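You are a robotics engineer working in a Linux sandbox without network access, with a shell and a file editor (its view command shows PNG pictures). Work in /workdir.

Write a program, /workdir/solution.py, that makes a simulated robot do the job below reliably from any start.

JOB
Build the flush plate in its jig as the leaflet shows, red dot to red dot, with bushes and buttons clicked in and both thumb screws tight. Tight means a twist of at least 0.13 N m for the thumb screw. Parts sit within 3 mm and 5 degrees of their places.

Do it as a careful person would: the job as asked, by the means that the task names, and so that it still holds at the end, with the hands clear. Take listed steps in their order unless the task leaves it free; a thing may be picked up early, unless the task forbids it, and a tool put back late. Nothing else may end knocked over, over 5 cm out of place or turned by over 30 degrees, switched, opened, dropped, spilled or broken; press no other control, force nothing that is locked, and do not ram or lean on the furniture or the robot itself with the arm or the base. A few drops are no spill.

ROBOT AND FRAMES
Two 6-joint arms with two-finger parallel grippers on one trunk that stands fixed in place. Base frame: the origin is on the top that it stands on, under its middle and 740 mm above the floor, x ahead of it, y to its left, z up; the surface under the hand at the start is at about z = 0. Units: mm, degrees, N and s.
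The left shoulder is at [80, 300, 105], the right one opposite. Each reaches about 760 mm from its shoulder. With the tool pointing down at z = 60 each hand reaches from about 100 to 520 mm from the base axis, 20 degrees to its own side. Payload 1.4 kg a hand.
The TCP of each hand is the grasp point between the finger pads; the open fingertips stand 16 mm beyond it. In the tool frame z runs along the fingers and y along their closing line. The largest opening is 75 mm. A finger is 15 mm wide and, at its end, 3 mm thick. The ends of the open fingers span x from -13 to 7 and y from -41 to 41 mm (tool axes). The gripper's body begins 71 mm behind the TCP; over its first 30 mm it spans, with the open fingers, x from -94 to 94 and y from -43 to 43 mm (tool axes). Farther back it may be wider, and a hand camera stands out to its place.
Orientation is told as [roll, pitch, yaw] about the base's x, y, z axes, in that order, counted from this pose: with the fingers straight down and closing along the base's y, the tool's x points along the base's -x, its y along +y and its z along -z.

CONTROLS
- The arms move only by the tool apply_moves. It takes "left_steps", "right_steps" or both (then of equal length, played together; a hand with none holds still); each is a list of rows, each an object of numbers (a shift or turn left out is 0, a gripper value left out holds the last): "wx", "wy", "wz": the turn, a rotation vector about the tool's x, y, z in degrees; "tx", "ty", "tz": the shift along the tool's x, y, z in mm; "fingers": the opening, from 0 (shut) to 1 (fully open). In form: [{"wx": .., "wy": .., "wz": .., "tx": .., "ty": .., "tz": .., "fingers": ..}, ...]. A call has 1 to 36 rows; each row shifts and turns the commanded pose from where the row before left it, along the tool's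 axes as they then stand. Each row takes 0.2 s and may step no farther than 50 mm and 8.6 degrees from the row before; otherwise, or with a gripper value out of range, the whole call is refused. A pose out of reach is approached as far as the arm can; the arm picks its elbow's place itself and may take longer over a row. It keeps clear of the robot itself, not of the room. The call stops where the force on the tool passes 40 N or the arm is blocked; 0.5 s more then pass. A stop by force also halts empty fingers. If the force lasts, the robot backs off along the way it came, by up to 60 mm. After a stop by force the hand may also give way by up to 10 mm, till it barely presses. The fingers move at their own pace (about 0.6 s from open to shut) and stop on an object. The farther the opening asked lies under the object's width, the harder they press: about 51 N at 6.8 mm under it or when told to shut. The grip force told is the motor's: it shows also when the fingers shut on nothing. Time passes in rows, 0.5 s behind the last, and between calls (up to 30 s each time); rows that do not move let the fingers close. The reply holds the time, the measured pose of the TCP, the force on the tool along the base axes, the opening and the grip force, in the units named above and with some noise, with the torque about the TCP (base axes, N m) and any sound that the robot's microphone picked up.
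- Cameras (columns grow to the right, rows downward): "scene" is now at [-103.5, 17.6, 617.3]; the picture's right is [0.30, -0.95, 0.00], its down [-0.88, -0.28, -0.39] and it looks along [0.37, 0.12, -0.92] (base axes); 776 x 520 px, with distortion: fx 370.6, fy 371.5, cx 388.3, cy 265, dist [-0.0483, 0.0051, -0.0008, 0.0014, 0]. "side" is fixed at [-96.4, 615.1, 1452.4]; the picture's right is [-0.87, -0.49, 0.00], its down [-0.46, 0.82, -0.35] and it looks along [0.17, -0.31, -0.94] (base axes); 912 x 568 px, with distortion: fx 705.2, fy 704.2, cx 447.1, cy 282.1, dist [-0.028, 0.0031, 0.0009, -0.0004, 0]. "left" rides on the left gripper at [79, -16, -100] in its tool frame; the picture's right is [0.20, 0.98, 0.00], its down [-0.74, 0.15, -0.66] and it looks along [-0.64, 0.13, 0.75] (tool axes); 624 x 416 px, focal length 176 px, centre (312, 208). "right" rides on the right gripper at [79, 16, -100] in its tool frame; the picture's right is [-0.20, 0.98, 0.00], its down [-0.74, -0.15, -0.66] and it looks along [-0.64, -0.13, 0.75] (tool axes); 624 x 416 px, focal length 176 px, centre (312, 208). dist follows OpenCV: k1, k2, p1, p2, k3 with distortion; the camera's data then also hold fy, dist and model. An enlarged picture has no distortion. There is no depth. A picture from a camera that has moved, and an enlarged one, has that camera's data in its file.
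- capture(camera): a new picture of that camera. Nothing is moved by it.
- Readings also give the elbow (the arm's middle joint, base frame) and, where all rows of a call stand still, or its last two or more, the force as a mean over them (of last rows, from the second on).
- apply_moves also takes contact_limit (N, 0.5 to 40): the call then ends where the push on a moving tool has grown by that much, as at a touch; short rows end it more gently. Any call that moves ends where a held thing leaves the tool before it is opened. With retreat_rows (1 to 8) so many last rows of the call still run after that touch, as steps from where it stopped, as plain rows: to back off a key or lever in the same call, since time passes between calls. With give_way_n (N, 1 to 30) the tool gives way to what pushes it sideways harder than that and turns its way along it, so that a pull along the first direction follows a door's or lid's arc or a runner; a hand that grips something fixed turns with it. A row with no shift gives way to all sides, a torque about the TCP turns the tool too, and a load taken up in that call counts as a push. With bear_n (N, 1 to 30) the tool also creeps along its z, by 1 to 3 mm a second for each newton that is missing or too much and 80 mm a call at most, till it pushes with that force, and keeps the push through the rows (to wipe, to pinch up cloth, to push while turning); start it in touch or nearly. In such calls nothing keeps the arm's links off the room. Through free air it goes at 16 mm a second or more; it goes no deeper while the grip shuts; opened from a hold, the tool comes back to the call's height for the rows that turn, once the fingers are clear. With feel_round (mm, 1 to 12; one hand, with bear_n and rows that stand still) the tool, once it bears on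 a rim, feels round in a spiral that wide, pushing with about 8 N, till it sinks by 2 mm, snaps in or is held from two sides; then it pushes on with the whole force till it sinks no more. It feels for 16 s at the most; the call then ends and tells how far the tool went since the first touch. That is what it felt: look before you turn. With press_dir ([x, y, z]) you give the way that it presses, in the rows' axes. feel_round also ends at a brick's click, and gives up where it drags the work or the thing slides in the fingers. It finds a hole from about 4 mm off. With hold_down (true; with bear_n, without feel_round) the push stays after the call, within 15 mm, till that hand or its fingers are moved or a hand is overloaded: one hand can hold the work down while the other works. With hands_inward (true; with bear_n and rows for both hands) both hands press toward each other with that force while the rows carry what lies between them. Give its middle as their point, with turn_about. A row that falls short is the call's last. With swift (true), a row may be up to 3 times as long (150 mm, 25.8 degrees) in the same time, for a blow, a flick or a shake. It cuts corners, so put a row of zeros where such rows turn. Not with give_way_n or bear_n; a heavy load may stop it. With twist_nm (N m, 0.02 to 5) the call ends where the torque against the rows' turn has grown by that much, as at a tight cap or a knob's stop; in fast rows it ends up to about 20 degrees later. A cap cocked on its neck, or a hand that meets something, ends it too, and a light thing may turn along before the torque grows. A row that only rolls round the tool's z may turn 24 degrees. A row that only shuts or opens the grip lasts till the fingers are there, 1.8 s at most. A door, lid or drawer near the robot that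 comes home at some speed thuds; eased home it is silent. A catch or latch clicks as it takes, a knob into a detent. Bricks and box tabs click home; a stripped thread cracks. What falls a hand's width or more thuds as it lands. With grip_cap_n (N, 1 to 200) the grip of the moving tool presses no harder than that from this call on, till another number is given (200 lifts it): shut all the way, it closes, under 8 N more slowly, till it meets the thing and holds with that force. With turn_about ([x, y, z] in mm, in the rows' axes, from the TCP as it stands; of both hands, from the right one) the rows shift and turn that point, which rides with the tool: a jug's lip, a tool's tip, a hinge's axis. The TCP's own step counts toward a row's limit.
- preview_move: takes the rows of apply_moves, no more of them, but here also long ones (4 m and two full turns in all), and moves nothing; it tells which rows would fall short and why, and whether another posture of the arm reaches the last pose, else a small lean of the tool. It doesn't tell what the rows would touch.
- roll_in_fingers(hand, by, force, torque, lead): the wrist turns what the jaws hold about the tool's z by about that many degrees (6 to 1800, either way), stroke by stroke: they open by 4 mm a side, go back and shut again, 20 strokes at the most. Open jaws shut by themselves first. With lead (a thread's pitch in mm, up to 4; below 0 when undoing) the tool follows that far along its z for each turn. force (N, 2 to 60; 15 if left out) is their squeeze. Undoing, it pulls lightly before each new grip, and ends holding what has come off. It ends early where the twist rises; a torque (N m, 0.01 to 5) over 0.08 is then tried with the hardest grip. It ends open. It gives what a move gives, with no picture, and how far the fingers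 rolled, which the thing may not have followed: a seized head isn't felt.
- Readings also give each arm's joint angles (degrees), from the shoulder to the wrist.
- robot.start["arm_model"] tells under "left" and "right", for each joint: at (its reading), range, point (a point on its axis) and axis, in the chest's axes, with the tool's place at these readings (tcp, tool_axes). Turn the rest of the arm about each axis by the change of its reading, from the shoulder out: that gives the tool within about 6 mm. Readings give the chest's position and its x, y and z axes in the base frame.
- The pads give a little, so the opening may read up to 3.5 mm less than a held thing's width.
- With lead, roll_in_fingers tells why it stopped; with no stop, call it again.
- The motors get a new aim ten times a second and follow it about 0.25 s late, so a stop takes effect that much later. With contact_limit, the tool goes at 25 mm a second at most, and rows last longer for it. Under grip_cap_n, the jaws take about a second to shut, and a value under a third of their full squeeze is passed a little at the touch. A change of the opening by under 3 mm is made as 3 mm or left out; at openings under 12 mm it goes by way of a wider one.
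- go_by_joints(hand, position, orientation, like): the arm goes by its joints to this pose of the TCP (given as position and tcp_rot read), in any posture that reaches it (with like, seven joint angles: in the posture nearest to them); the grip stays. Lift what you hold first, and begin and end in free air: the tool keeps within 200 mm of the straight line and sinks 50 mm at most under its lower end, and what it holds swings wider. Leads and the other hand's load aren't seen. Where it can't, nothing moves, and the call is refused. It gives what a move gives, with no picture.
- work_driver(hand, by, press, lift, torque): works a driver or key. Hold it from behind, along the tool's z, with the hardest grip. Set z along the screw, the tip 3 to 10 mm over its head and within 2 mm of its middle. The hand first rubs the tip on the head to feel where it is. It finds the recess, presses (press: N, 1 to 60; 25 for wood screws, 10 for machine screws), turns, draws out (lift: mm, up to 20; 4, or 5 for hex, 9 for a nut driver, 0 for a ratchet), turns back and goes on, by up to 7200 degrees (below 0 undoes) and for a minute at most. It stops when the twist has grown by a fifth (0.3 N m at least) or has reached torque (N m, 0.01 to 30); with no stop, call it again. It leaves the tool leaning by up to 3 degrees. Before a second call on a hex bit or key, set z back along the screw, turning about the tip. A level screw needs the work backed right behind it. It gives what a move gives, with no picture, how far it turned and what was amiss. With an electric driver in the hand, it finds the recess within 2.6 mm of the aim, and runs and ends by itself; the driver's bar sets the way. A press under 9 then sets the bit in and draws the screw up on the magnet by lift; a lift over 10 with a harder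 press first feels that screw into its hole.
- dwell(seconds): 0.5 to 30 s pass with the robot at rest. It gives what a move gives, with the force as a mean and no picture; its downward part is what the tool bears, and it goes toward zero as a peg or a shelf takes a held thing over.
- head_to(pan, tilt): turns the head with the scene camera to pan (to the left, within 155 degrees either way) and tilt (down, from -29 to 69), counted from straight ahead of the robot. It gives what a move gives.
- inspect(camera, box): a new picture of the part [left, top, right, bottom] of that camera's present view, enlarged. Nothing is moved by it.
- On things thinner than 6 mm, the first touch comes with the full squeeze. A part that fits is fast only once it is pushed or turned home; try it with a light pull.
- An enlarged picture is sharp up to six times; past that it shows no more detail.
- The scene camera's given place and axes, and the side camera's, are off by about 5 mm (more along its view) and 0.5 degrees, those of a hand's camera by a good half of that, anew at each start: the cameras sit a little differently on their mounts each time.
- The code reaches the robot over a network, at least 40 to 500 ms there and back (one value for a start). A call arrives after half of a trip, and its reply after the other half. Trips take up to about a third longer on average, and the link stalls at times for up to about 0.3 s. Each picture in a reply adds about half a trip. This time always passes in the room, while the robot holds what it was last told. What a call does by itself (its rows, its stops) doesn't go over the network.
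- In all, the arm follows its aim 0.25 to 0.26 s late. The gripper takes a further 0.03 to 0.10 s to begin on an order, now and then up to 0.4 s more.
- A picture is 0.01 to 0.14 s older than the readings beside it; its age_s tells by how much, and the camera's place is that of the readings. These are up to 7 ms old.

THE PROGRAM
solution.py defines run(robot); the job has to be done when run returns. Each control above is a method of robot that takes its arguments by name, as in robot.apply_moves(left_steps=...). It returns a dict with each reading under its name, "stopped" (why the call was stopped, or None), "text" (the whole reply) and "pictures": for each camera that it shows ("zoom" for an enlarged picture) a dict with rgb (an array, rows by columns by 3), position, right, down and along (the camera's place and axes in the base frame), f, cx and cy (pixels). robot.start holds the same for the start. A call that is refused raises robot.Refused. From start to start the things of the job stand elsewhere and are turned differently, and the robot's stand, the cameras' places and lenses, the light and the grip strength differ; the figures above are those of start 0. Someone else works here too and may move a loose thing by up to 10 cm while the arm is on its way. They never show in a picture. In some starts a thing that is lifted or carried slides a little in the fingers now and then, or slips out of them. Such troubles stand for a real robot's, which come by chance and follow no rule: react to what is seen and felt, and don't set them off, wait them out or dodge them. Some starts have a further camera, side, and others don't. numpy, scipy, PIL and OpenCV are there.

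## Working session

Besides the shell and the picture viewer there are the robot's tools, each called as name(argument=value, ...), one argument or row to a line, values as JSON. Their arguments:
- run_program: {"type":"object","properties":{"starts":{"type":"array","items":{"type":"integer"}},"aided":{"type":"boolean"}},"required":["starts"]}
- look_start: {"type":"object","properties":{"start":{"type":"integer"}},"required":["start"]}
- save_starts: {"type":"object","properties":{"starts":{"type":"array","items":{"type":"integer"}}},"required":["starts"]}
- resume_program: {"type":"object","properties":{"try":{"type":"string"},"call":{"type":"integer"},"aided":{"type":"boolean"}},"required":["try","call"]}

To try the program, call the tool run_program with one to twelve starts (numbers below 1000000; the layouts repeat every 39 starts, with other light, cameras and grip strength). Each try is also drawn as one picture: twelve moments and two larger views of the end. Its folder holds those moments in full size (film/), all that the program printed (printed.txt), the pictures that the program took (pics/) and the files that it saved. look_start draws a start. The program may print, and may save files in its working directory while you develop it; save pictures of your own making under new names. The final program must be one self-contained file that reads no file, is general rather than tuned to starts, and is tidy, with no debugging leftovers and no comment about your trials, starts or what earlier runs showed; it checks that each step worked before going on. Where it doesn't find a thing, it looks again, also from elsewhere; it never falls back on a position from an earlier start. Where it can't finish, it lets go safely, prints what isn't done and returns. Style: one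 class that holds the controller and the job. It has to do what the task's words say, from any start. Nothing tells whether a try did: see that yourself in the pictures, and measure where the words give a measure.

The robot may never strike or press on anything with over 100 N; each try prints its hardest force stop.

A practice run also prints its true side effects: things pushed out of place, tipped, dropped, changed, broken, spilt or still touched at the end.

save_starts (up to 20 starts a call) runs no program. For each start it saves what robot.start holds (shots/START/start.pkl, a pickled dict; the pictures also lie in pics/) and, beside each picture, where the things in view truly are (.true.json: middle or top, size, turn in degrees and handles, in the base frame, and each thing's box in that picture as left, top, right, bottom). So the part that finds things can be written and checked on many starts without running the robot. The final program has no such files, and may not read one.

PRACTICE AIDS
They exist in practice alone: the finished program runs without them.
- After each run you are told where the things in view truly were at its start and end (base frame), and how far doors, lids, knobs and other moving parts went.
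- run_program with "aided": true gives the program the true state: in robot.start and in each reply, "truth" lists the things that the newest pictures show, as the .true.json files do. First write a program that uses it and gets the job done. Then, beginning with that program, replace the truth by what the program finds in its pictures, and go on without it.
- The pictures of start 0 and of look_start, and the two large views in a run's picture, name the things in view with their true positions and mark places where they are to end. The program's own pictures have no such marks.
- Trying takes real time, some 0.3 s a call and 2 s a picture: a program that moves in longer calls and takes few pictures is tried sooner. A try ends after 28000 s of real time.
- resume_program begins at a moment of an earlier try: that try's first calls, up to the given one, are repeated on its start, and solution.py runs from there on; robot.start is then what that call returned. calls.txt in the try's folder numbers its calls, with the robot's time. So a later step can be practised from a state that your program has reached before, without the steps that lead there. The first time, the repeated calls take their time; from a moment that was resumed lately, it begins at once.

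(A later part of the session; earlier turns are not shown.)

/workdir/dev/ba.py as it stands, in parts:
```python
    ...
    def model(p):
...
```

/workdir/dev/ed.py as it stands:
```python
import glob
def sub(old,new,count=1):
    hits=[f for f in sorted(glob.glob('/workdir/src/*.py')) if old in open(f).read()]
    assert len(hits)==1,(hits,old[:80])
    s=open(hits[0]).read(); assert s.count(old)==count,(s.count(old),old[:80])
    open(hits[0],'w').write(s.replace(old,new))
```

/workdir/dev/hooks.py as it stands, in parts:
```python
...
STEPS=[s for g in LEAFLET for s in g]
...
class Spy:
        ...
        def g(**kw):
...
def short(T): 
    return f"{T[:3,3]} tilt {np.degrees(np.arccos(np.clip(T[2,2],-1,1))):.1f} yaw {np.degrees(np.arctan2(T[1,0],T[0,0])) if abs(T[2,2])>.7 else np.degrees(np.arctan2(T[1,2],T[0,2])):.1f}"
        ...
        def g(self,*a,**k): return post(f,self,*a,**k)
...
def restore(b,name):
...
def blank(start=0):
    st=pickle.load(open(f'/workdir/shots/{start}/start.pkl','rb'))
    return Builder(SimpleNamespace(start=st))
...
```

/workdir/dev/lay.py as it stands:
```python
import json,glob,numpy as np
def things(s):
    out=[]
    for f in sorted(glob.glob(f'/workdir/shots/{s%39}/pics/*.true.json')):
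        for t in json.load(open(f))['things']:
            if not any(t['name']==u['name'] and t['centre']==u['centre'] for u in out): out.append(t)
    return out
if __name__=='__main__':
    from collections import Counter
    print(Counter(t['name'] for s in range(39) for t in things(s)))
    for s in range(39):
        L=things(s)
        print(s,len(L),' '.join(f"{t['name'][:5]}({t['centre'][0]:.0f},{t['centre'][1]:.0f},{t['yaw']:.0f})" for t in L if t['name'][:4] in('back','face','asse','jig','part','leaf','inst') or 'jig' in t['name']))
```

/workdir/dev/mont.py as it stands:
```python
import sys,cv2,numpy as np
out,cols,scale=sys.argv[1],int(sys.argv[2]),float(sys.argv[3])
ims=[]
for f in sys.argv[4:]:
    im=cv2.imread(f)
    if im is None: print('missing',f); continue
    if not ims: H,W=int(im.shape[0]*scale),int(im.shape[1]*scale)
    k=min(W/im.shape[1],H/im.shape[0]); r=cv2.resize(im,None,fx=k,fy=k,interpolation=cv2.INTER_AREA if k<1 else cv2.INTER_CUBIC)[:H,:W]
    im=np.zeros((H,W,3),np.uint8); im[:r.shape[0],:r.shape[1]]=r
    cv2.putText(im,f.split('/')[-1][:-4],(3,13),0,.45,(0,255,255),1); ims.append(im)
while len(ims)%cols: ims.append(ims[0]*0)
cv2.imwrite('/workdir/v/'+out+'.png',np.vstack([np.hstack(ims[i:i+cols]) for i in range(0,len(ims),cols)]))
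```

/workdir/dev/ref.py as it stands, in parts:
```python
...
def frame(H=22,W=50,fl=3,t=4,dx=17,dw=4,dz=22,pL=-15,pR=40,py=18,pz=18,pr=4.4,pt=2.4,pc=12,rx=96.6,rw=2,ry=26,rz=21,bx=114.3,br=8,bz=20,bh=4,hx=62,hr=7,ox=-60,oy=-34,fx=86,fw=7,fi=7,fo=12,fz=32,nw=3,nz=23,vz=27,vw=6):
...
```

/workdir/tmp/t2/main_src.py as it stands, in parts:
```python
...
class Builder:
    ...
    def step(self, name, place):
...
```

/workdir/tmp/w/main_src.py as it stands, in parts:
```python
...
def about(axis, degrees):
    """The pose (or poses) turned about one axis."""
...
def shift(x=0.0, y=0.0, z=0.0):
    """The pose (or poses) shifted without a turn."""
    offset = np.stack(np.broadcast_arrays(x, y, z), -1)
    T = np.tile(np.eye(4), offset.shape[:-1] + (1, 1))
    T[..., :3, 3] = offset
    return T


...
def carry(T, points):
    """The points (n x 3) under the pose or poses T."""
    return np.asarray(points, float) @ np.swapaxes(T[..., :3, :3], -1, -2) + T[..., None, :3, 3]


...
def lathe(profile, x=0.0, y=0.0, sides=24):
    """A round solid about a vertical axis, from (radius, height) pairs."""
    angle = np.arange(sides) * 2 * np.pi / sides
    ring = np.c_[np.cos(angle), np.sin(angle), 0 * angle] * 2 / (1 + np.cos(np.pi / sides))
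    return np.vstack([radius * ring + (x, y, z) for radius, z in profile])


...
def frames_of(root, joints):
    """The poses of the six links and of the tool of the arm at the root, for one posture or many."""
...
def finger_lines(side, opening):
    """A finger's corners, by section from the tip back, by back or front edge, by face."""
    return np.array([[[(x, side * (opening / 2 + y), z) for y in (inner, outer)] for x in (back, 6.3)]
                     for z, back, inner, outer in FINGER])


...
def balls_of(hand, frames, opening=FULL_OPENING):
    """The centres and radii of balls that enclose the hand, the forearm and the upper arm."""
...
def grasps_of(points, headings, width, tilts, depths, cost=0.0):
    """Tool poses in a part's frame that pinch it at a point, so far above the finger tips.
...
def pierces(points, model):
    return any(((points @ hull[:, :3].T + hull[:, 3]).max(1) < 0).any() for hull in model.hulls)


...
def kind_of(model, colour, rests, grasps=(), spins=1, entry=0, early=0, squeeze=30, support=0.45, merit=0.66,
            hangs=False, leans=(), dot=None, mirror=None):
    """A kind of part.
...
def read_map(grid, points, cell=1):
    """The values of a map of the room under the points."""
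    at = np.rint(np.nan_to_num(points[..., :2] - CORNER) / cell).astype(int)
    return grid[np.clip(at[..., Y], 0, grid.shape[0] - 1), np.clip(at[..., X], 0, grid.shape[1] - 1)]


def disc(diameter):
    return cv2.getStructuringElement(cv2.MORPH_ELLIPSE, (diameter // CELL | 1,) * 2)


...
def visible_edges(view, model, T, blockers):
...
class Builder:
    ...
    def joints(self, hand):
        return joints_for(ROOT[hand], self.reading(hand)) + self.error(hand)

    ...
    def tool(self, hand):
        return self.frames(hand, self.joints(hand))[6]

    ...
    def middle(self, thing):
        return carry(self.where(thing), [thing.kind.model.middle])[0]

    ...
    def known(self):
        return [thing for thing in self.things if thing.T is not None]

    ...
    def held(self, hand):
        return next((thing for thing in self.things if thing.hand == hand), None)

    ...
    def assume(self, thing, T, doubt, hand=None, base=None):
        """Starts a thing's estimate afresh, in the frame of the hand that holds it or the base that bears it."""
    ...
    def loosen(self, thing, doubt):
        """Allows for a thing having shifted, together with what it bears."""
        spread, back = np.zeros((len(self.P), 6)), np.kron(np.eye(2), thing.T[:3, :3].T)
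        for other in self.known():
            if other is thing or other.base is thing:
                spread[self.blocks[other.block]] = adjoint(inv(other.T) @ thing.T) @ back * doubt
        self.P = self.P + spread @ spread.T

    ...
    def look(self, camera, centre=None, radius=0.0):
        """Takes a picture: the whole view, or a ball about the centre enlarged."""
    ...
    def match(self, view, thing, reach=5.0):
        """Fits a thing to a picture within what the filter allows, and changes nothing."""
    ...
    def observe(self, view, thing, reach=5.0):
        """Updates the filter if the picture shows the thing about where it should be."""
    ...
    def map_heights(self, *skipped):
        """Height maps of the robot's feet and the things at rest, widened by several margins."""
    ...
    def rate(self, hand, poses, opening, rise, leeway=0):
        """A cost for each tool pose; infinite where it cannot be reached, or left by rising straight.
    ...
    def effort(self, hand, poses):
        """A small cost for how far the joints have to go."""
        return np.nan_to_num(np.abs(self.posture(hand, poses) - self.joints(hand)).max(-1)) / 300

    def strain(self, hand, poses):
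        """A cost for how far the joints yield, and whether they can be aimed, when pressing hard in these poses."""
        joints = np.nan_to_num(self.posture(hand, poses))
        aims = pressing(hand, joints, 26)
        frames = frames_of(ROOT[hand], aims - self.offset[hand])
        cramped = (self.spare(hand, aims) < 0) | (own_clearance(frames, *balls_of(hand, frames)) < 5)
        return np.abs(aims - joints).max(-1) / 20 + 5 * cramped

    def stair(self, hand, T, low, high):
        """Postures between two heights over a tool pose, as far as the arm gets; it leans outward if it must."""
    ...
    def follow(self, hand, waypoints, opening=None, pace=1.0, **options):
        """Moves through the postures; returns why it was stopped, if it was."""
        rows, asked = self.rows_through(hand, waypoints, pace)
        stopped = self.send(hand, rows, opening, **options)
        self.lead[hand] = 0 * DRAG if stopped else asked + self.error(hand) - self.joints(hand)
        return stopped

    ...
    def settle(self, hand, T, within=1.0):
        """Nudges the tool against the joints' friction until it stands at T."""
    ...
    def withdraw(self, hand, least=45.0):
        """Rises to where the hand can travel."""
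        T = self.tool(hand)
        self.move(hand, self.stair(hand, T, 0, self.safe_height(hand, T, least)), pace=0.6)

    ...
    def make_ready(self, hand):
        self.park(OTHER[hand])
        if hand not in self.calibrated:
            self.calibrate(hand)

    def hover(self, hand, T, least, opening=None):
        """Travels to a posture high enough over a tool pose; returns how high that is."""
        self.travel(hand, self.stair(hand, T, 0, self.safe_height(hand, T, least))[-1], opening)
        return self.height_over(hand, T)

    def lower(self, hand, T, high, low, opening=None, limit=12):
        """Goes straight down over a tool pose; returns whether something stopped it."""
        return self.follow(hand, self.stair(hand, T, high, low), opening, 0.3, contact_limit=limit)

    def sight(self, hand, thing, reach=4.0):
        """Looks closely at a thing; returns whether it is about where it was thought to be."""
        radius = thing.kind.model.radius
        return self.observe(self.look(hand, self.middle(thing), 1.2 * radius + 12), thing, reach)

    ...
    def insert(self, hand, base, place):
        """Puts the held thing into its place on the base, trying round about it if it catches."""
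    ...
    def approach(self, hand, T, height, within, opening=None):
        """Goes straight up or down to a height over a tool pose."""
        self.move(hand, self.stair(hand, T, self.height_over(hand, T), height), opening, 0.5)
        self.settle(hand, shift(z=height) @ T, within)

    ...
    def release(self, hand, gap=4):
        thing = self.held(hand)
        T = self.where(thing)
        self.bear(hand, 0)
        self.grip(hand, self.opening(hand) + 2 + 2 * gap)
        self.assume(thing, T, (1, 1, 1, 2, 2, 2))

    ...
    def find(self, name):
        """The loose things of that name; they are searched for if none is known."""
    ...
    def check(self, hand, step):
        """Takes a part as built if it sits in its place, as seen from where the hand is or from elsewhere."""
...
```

```bash
cd /workdir/runs; python3 ../dev/mont.py a 3 0.55 042_start182/o/{0084,0090,0094,0254}.jpg 042_start158/o/{0076,0397}.jpg; grep -E "recognise" 042_start182/log.txt | head -75 | grep -E " frame " | cut -c1-150 | head -20;  grep -E "frame" 042_start172/log.txt | head -12 | cut -c1-170
```

```text
[   3    1.8] recognise 2 [ 760. -605.] frame -> None  large button:0.41(0.29,1) large button:0.37(0.32,1) large button:0.36(0.34,1)
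[   3    1.8] recognise 2 [ 745. -595.] frame -> None  large button:0.41(0.29,1) large button:0.37(0.32,1) large button:0.36(0.35,1)
[   3    1.8] recognise 2 [ 765. -590.] frame -> None  large button:0.40(0.29,1) large button:0.37(0.32,1) large button:0.37(0.35,1)
[   3    1.8] recognise 2 [ 750. -580.] frame -> None  large button:0.40(0.29,1) large button:0.37(0.32,1) large button:0.35(0.29,1)
[   3    1.8] recognise 2 [ 765. -570.] frame -> None  large button:0.41(0.29,1) large button:0.37(0.32,1) large button:0.36(0.27,1)
[   3    1.8] recognise 2 [ 765. -545.] frame -> None  large button:0.37(0.22,1) large button:0.36(0.30,1) large button:0.35(0.28,1)
[   3    1.8] recognise 2 [ 750. -560.] frame -> None  large button:0.41(0.29,1) large button:0.36(0.32,1) large button:0.36(0.27,1)
[   3    1.8] recognise 2 [ 750. -540.] frame -> None  large button:0.40(0.27,1) large button:0.38(0.23,1) plate:0.32(0.21,1)
[   5   12.8] recognise 5 [170. -15.] frame -> frame [163.3 -17.2   0. ] tilt 0.0 yaw -96.7 frame:0.84(0.91,1) frame:0.78(0.81,1) plate:0.52(0.47,1)
[   6   12.8] recognise 5 [ 450. -250.] frame -> large button [ 438.3 -247.9   -0.2] tilt 0.0 yaw 22.5 large button:0.79(0.73,1) large button:0.78(0.7
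[   7   12.8] recognise 5 [375.  85.] frame -> plate [430.9 -16.5   0.1] tilt 0.1 yaw -77.8 plate:0.89(0.92,1) plate:0.83(0.87,1) large button:0.66(0.
[  10   20.9] recognise 10 [ 765. -595.] frame -> None  large button:0.38(0.32,1) large button:0.36(0.30,1) large button:0.35(0.33,1)
[  10   20.9] recognise 10 [ 760. -580.] frame -> None  large button:0.41(0.30,1) large button:0.38(0.32,1) large button:0.35(0.33,1)
[  10   20.9] recognise 10 [ 755. -565.] frame -> None  large button:0.39(0.27,1) large button:0.37(0.32,1) large button:0.36(0.30,1)
[  10   20.9] recognise 10 [ 770. -560.] frame -> None  large button:0.41(0.30,1) large button:0.39(0.27,1) large button:0.38(0.32,1)
[  10   20.9] recognise 10 [ 760. -535.] frame -> None  large button:0.36(0.29,1) large button:0.35(0.27,1) small button:0.33(0.24,1)
[  10   20.9] recognise 10 [ 755. -520.] frame -> None  large button:0.39(0.27,1) large button:0.37(0.23,1) small button:0.34(0.22,1)
[  10   20.9] recognise 10 [ 760. -475.] frame -> None  large button:0.37(0.26,1) small button:0.34(0.21,1) large button:0.34(0.21,1)
[  10   20.9] recognise 10 [ 770. -515.] frame -> None  large button:0.40(0.27,1) large button:0.37(0.22,1) plate:0.25(0.20,1)
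[  14   35.7] recognise 14 [ 770. -610.] frame -> None  large button:0.37(0.36,1) large button:0.35(0.31,1) large button:0.34(0.30,1)
[   4    1.6] recognise 2 [765. 130.] frame -> None  large button:0.46(0.40,1) small button:0.44(0.37,1) small button:0.43(0.33,1)
[   4    1.6] recognise 2 [780. 135.] frame -> None  large button:0.50(0.40,1) small button:0.43(0.33,1) large button:0.42(0.34,1)
[   4    1.6] recognise 2 [780. 155.] frame -> None  large button:0.50(0.40,1) large button:0.46(0.34,1) large button:0.41(0.36,1)
[   4    1.6] recognise 2 [765. 150.] frame -> None  large button:0.50(0.40,1) large button:0.46(0.34,1) large button:0.43(0.36,1)
[   4    1.6] recognise 2 [780. 185.] frame -> None  large button:0.42(0.29,1) large button:0.35(0.22,1) plate:0.35(0.23,1)
[   4    1.6] recognise 2 [765. 170.] frame -> None  large button:0.46(0.34,1) large button:0.45(0.40,1) large button:0.43(0.36,1)
[   4    1.6] recognise 2 [765. 190.] frame -> None  large button:0.42(0.30,1) large button:0.36(0.22,1) small button:0.35(0.25,1)
[   4    1.6] recognise 2 [770. 205.] frame -> None  large button:0.42(0.30,1) large button:0.35(0.22,1) small button:0.35(0.25,1)
[   6   13.9] recognise 6 [765. 125.] frame -> None  small button:0.49(0.39,1) small button:0.47(0.35,1) large button:0.46(0.35,1)
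[   6   13.9] recognise 6 [780. 130.] frame -> None  large button:0.49(0.40,1) small button:0.49(0.38,1) large button:0.46(0.35,1)
[   6   13.9] recognise 6 [780. 150.] frame -> None  large button:0.49(0.40,1) large button:0.46(0.34,1) large button:0.46(0.35,1)
[   6   13.9] recognise 6 [765. 145.] frame -> None  large button:0.49(0.40,1) small button:0.49(0.38,1) large button:0.47(0.35,1)
```

View /workdir/v/a.png

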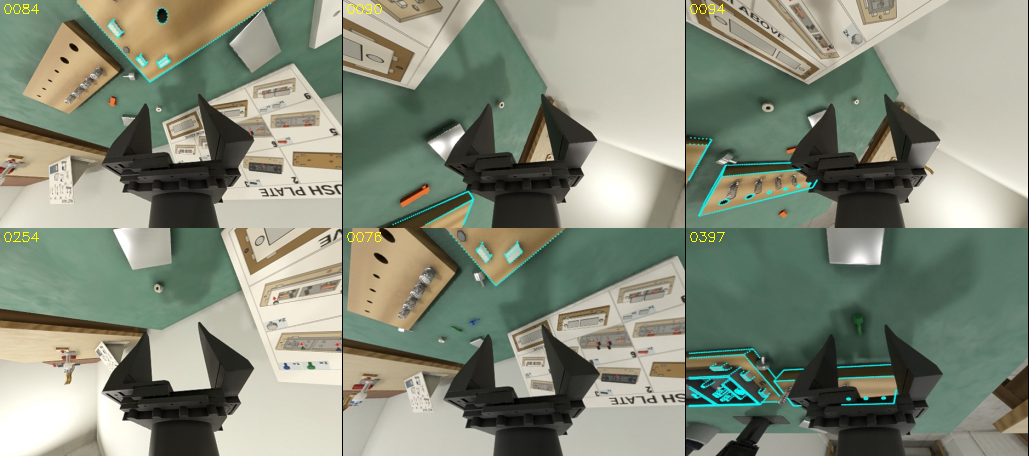

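```bash
cd /workdir; cp -r src tmp/src_bak5; cat > tmp/e11.py <<'EOF'
import sys; sys.path.insert(0,'/workdir/dev')
from ed import sub
# 1 sounds
sub('''        self.clicked |= "snap" in reply.get("heard", "")
        return reply''','''        """A part snaps as it clicks home, and pops as it comes out again."""
        sounds = reply.get("heard", "")
        self.clicked = (self.clicked or "snap" in sounds) and "pop" not in sounds
        return reply''')
sub('''        self.release(hand)
        step.thing, step.fast = thing, self.clicked if step.name in CLICKS else step.name != "screw"
        self.reviewed = False
        if step.base is not self.jig:
            self.loosen(step.base, PLAY)
        self.withdraw(hand)
        self.check(hand, step)
''','''        self.release(hand)
        step.thing, step.fast, self.reviewed = thing, step.name not in (*CLICKS, "screw"), False
        if step.base is not self.jig:
            self.loosen(step.base, PLAY)
        self.withdraw(hand)
        self.check(hand, step)
        step.fast |= step.name in CLICKS and self.clicked
''')
# 2 screws
sub('''        stops = 0
        for count in range(40):''','''        tight = stopped = False
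        for count in range(60):''')
sub('''            if stops == 2 and left < 2:''','''            if tight and left < 2:''')
sub('''            stopped = self.follow(hand, stroke, twist_nm=TWIST)
            stops = min(stops + 1, 2) if stopped else 0
''','''            roll, stopped_before = self.joints(hand)[5], stopped
            stopped = self.follow(hand, stroke, twist_nm=TWIST)
            tight = stopped_before and stopped and roll - self.joints(hand)[5] < 12
''')
# 3 load
sub('''def balls_of(hand, frames, opening=FULL_OPENING):
    """The centres and radii of balls that enclose the hand, the forearm and the upper arm."""
    shoulder, elbow, wrist = (frame[..., None, :3, 3] for frame in frames[1:4])
    share = np.linspace(0, 1, 5)[:, None]
    balls = HAND_BALLS[:, :3] * (1, SIDE[hand], 1)
    balls[:4, Y] -= np.sign(balls[:4, Y]) * (FULL_OPENING - opening) / 2
    centres = carry(frames[6], balls), wrist + share * (elbow - wrist), elbow + share[1:4] * (shoulder - elbow)
    return np.concatenate(centres, -2), np.r_[HAND_BALLS[:, 3], 45, 42, 42, 50, 55, 45, 40, 40]
''','''def balls_of(hand, frames, opening=FULL_OPENING, load=()):
    """The centres and radii of balls that enclose the hand with its load, the forearm and the upper arm."""
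    shoulder, elbow, wrist = (frame[..., None, :3, 3] for frame in frames[1:4])
    share = np.linspace(0, 1, 5)[:, None]
    balls = np.vstack([HAND_BALLS * (1, SIDE[hand], 1, 1), *[(*point, 12) for point in load]])
    balls[:4, Y] -= np.sign(balls[:4, Y]) * (FULL_OPENING - opening) / 2
    centres = carry(frames[6], balls[:, :3]), wrist + share * (elbow - wrist), elbow + share[1:4] * (shoulder - elbow)
    return np.concatenate(centres, -2), np.r_[balls[:, 3], ARM_RADII]
''')
sub('''    n = len(HAND_BALLS)
    beyond''','''    n = -len(ARM_RADII)
    beyond''')
sub('''(82, -17, -116, 26), (-48, 0, -168, 50)], float)
''','''(82, -17, -116, 26), (-48, 0, -168, 50)], float)
# The radii of balls along the arm, from the wrist to the shoulder.
ARM_RADII = (45, 42, 42, 50, 55, 45, 40, 40)
''')
sub('''        """How far an arm keeps from the robot itself, from the other arm and from tall things."""
        frames, other = frames_of(ROOT[hand], joints - self.offset[hand]), OTHER[hand]
        centres, radii = balls_of(hand, frames, opening)
''','''        """How far an arm and its load keep from the robot itself, from the other arm and from tall things."""
        frames, other, thing = frames_of(ROOT[hand], joints - self.offset[hand]), OTHER[hand], self.held(hand)
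        centres, radii = balls_of(hand, frames, opening, carry(thing.T, thing.kind.model.girth) if thing else ())
''')
sub('''    middle = (corners.min(0) + corners.max(0)) / 2
    return SimpleNamespace(solids=solids, hulls=hulls, edges=np.array(rows), corners=corners,
''','''    middle, inner = (corners.min(0) + corners.max(0)) / 2, np.maximum(np.ptp(corners, axis=0) / 2 - 6, 0)
    girth = middle + inner * [(x, y, 0) for x in np.linspace(-1, 1, 2 + int(inner[X] / 20)) for y in (-1, 0, 1)]
    return SimpleNamespace(solids=solids, hulls=hulls, edges=np.array(rows), corners=corners, girth=girth,
''')
# 4 finger faces
sub('''    """Points that cover the outlines of both fingers, closest together at the tips."""
    points = []
    for side, face in product((1, -1), (0, 0.5, 1)):
        lines = finger_lines(side, opening)
        outline = lines[:, :, 0] * (1 - face) + lines[:, :, 1] * face
        points.append(np.linspace(*outline[0], 5))
        for n in range(2 if face == 0.5 else 0, 4):
            points += list(np.linspace(outline[n], outline[n + 1], (7, 5, 7, 8)[n])[1:])
    return np.vstack(points)
''','''    """Points that cover the outlines and outer faces of both fingers, closest together at the tips."""
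    points = []
    for side, face in product((1, -1), (0, 0.5, 1)):
        lines = finger_lines(side, opening)
        outline = lines[:, :, 0] * (1 - face) + lines[:, :, 1] * face
        points.append(np.linspace(*outline[0], 5))
        for n in range(2 if face == 0.5 else 0, 4):
            for back, front in np.linspace(outline[n], outline[n + 1], (7, 5, 7, 8)[n])[1:]:
                points.append(np.linspace(back, front, (5, 7, 5, 2)[n] if face == 1 else 2))
    return np.vstack(points)
''')
sub('''def finger_points(opening):''','''@cache
def finger_points(opening):''')
sub('''from itertools import product
''','''from functools import cache
from itertools import product
''')
# 5 aim
sub('''        view = self.look(hand, (base.T @ place)[:3, 3] + (0, 0, thing.kind.entry), 1.2 * thing.kind.model.radius + 30)
''','''        here, there = self.middle(thing), (base.T @ place)[:3, 3]
        view = self.look(hand, (here + there) / 2, 1.2 * thing.kind.model.radius + max(30, norm(here - there) / 2 + 8))
''')
# 6 pierce margin
sub('''    grasps = [grasp for grasp in grasps if not pierces(carry(grasp.T, finger_points(grasp.width + 1.5)), model)]
''','''    grasps = [g for g in grasps if not pierces(carry(g.T @ shift(z=1.5), finger_points(g.width + 1.5)), model)]
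''')
sub('''grasps_of([(0, 0, -9)], (0,), 6, any_tilt, (3.5, 5), 1.5),
                         spins=24, entry=12, early=4, support=0.35, merit=0.53, hangs=True, leans=(35, 55), mirror=lathe([(10, 12)])),''','''grasps_of([(0, 0, -9), (0, 0, -12)], (0,), 6, any_tilt, (3.5,), 1.5),
                         spins=24, entry=12, early=4, support=0.35, merit=0.53, hangs=True, leans=(35, 55),
                         mirror=lathe([(10, 12)])),''')
# 7 move
sub('''        stopped = self.follow(hand, waypoints, opening, pace)
        self.lead[hand] = np.clip(self.lead[hand], -DRAG, DRAG)
        miss = norm(self.tool(hand)[:3, 3] - self.frames(hand, waypoints[-1])[6][:3, 3])
        if stopped or miss > 20:
            raise RuntimeError(stopped or f"the {hand} arm falls short")
''','''        for way in (waypoints, waypoints[-1:]):
            if stopped := self.follow(hand, way, opening, pace):
                raise RuntimeError(stopped)
            self.lead[hand] = np.clip(self.lead[hand], -DRAG, DRAG)
            if norm(self.tool(hand)[:3, 3] - self.frames(hand, way[-1])[6][:3, 3]) < 20:
                return
        raise RuntimeError(f"the {hand} arm falls short")
''')
# 8 shove
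sub('''        self.approach(hand, start, min(high, 30), 1.5)
        self.lower(hand, start, min(high, 30), 0)
        self.settle(hand, start, 2)
''','''        self.approach(hand, start, min(high, 30), 3)
        self.lower(hand, start, min(high, 30), 0)
        self.settle(hand, start, 3)
''')
# 9 buttons
sub('spins=2, entry=7, early=2','spins=2, entry=11.5, early=2')
sub('max(early + 2, 4.6)','max(early + 2, 3.6)')
# 10 sits
sub('''        thing = step.thing
        reach = 7 if step.name == "screw" else 0
        for doubt in (1.5, 5):
            self.assume(thing, step.place, (doubt, doubt, doubt + reach / 2, *[2 * doubt] * 3), base=step.base)
            if self.sight(hand, thing, 4 + reach / 2):
                off = inv(step.base.T @ step.place) @ thing.T
                beside = off[:3, 3] - (0, 0, np.clip(off[Z, 3], -reach, 0))
                ray = (inv(thing.T) @ self.tool(hand) @ self.brackets[hand])[:3, 3]
                unseen = ray * np.clip(beside @ ray / (ray @ ray), -DEPTH_DOUBT, DEPTH_DOUBT)
                return norm(beside - unseen) < 2.7 and off[Z, Z] > np.cos(np.radians(7))
        return None
''','''        thing, thread = step.thing, 7 * (step.name == "screw")

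        def suppose(above):
            doubt = max(above, 1.5)
            doubts = (doubt, doubt, doubt + thread / 2, *[2 * doubt] * 3)
            self.assume(thing, shift(z=above) @ step.place, doubts, base=step.base)
            return doubt + 2.5 + thread / 2

        suppose(0)
        view = self.look(hand, self.middle(thing), 1.2 * thing.kind.model.radius + 12)
        above = max((0, 5), key=lambda above: self.match(view, thing, suppose(above)).support - 0.02 * above)
        if not self.observe(view, thing, suppose(above)):
            return None
        off = inv(step.base.T @ step.place) @ thing.T
        beside = off[:3, 3] - (0, 0, np.clip(off[Z, 3], -thread, 0))
        ray = (inv(thing.T) @ view.eye)[:3, 3]
        unseen = ray * np.clip(beside @ ray / (ray @ ray), -DEPTH_DOUBT, DEPTH_DOUBT)
        return norm(beside - unseen) < 2.7 and off[Z, Z] > np.cos(np.radians(7))
''')
# 11 click
sub('''        self.map_heights()
        costs = np.array([self.rate(hand, shift(z=2) @ thing.T @ tips, opening, 10, 1)
                          + self.effort(hand, thing.T @ tips) + self.strain(hand, thing.T @ tips) for hand in HANDS])
        if costs.min() == np.inf:
            raise RuntimeError(f"no finger reaches the {thing.name}")
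        hand, tip = HANDS[costs.min(1).argmin()], tips[costs.min(0).argmin()]
        self.make_ready(hand)
        self.hover(hand, thing.T @ tip, 40, FULL_OPENING)
        self.check(hand, step)
        self.clicked = False
        for most in (26, 32):
            if not self.clicked:
                self.approach(hand, thing.T @ tip, 6, 1.5, opening)
                self.follow(hand, self.stair(hand, thing.T @ tip, 6, -2), pace=0.2)
''','''        self.map_heights(thing)
        poses = step.base.T @ tips
        costs = np.array([self.rate(hand, shift(z=2) @ poses, opening, 10, 1)
                          + self.effort(hand, poses) + self.strain(hand, poses) for hand in HANDS])
        if costs.min() == np.inf:
            raise RuntimeError(f"no finger reaches the {thing.name}")
        hand, tip = HANDS[costs.min(1).argmin()], tips[costs.min(0).argmin()]
        self.make_ready(hand)
        self.hover(hand, step.base.T @ tip, 40, FULL_OPENING)
        self.check(hand, step)
        self.clicked = False
        for most in (26, 32):
            if not self.clicked:
                self.approach(hand, step.base.T @ tip, 6, 1.5, opening)
                self.follow(hand, self.stair(hand, step.base.T @ tip, 6, -2), pace=0.2)
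''')
sub('''np.array([shift(z=top) @ about(Z, heading) @ DOWN @ about(Y, tilt)''','''np.array([step.place @ shift(z=top) @ about(Z, heading) @ DOWN @ about(Y, tilt)''')
# 12
sub('''/ visible_edges(view, model, fit.T, ())[:, 13].sum()''','''/ max(visible_edges(view, model, fit.T, ())[:, 13].sum(), 1)''')
# 13
sub('''        "bush": kind_of(bush, "grey", [up, over, lying], grasps_of([(0, 0, 7.5)], (0,), 18, any_tilt, (3, 4)),
                        spins=24, entry=8, squeeze=60, hangs=True),''','''        "bush": kind_of(bush, "grey", [up, over, lying, about(Y, 64)],
                        grasps_of([(0, 0, 7.5)], (0,), 18, any_tilt, (3, 4)),
                        spins=24, entry=8, squeeze=60, hangs=True),''')
# 16
sub('''            for leeway in (0, 1):
                plan = min((self.plan(thing, goal, leeway) for thing in self.find(name)), key=lambda plan: plan.cost)
                if plan.cost < np.inf:
                    break
''','''            plans = []
            for leeway in (0, 1):
                plans += [self.plan(thing, goal, leeway) for thing in self.find(name)]
                plan = min(plans, key=lambda plan: plan.cost)
                if plan.cost < DEAD_END + DETOUR:
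                    break
''')
sub('''cost=cost.min() + rest, thing''','''cost=cost.min() + rest + 2 * leeway, thing''')
sub('''15 - 8 * min(place[Z, Z], 0))''','''DEAD_END - 8 * min(place[Z, Z], 0))''')
sub('''DETOUR = 2.5
''','''# The costs of laying a part down on the way, and of doing so where that is not known to help.
DETOUR, DEAD_END = 2.5, 15
''')
# hints
sub('''        across = min(corners[1]''','''        self.bare = cv2.erode(self.table & ~tall, disc(10)) & cv2.erode(self.table, disc(30))
        across = min(corners[1]''')
sub('''        tops &= (read_map(cv2.erode(self.table, disc(30)), grid, CELL) > 0) & (read_map(self.room, grid, CELL) > 4)
''','''        tops &= read_map(self.bare, grid, CELL) > 0
''')
sub('self.table = self.walls =','self.table = self.bare = self.walls =')
sub('''all(norm(hint - old) > 15 for old in tried)]''','''all(norm(hint - old) > gap for old in tried)]''')
sub('''            size, tried = max(KINDS[name].model.radius for name in names), []
''','''            size, tried = max(KINDS[name].model.radius for name in names), []
            gap = 12 + size / 6
''')
EOF
python3 tmp/e11.py && cd tmp/w && cat > b2.py <<'EOF'
import sys; sys.path.insert(0,'/workdir/dev')
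from off import *
print(len(finger_points(10)),{k:len(v.grasps) for k,v in KINDS.items()},{k:len(v.model.girth) for k,v in KINDS.items()})
b=blank(26); restore(b,'/workdir/runs/042_start182/c171.pkl')
t=[t for t in b.known() if t.name=='bush' and not t.built][0]
goal=[b.frame.T@p for n,_,p in STEPS if n=='bush'][1]
for rest in(2,3):
  for yaw in(0,70,150,260):
    t.T=shift(391,-707)@about(Z,yaw)@t.kind.rests[rest]; w=''; t0=time.time()
    for _ in range(5):
        plans=[]
        for lee in(0,1):
            plans+=[b.plan(t,goal,lee)]; p=min(plans,key=lambda p:p.cost)
            if p.cost<17.5: break
        w+=f' {p.hand[0]}{p.cost:.0f}'+'*'*lee
        if p.stop is None or p.cost==np.inf: break
        t.T=p.stop[1]; w+='>'+short(t.T)
    print(rest,yaw,w,round(time.time()-t0))
EOF
python3 b2.py
```

```text
378 {'jig': 0, 'rack': 0, 'frame': 114, 'plate': 196, 'bush': 192, 'rocker': 451, 'spring': 192, 'screw': 287, 'blue rod': 410, 'green rod': 410, 'large button': 52, 'small button': 52} {'jig': 27, 'rack': 21, 'frame': 24, 'plate': 24, 'bush': 6, 'rocker': 6, 'spring': 6, 'screw': 6, 'blue rod': 6, 'green rod': 6, 'large button': 12, 'small button': 9}
2 0  r12>[ -19.1 -580.     8.1] tilt 64.0 yaw 180.0 r3 1
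2 70  r8>[ 160.9 -550.     8.1] tilt 64.0 yaw 180.0 r2 1
2 150  r12>[ 160.9 -580.     8.1] tilt 64.0 yaw 180.0 r2 0
2 260  r12>[  40.9 -610.     8.1] tilt 64.0 yaw 180.0 r2 1
3 0  r13*>[  10.9 -610.     8.1] tilt 64.0 yaw 180.0 r3 1
3 70  r5 0
3 150  r9>[ 160. -550.    8.] tilt 0.0 yaw 0.0 r1 0
3 260  r8>[  40.9 -610.     8.1] tilt 64.0 yaw 180.0 r2 1
```

```bash
cd /workdir && wc -l src/* && cat dev/head.txt && cat solution.py | head -20 && ls runs | tail -5
```

```text
   150 src/a_head.py
   176 src/b_robot.py
   211 src/c_parts.py
   204 src/d_vision.py
   438 src/e_class.py
   360 src/f_move.py
   477 src/g_job.py
  2016 total
import os; os.environ['OPENBLAS_NUM_THREADS']='1'; os.environ['OMP_NUM_THREADS']='1'
import sys; sys.path.insert(0,'/workdir/dev')
from hooks import *
import os; os.environ['OPENBLAS_NUM_THREADS']='1'; os.environ['OMP_NUM_THREADS']='1'
import sys; sys.path.insert(0,'/workdir/dev')
from hooks import *
run=guard(full)
042_start182
042_start185
042_start189
042_start192
042_start193
```

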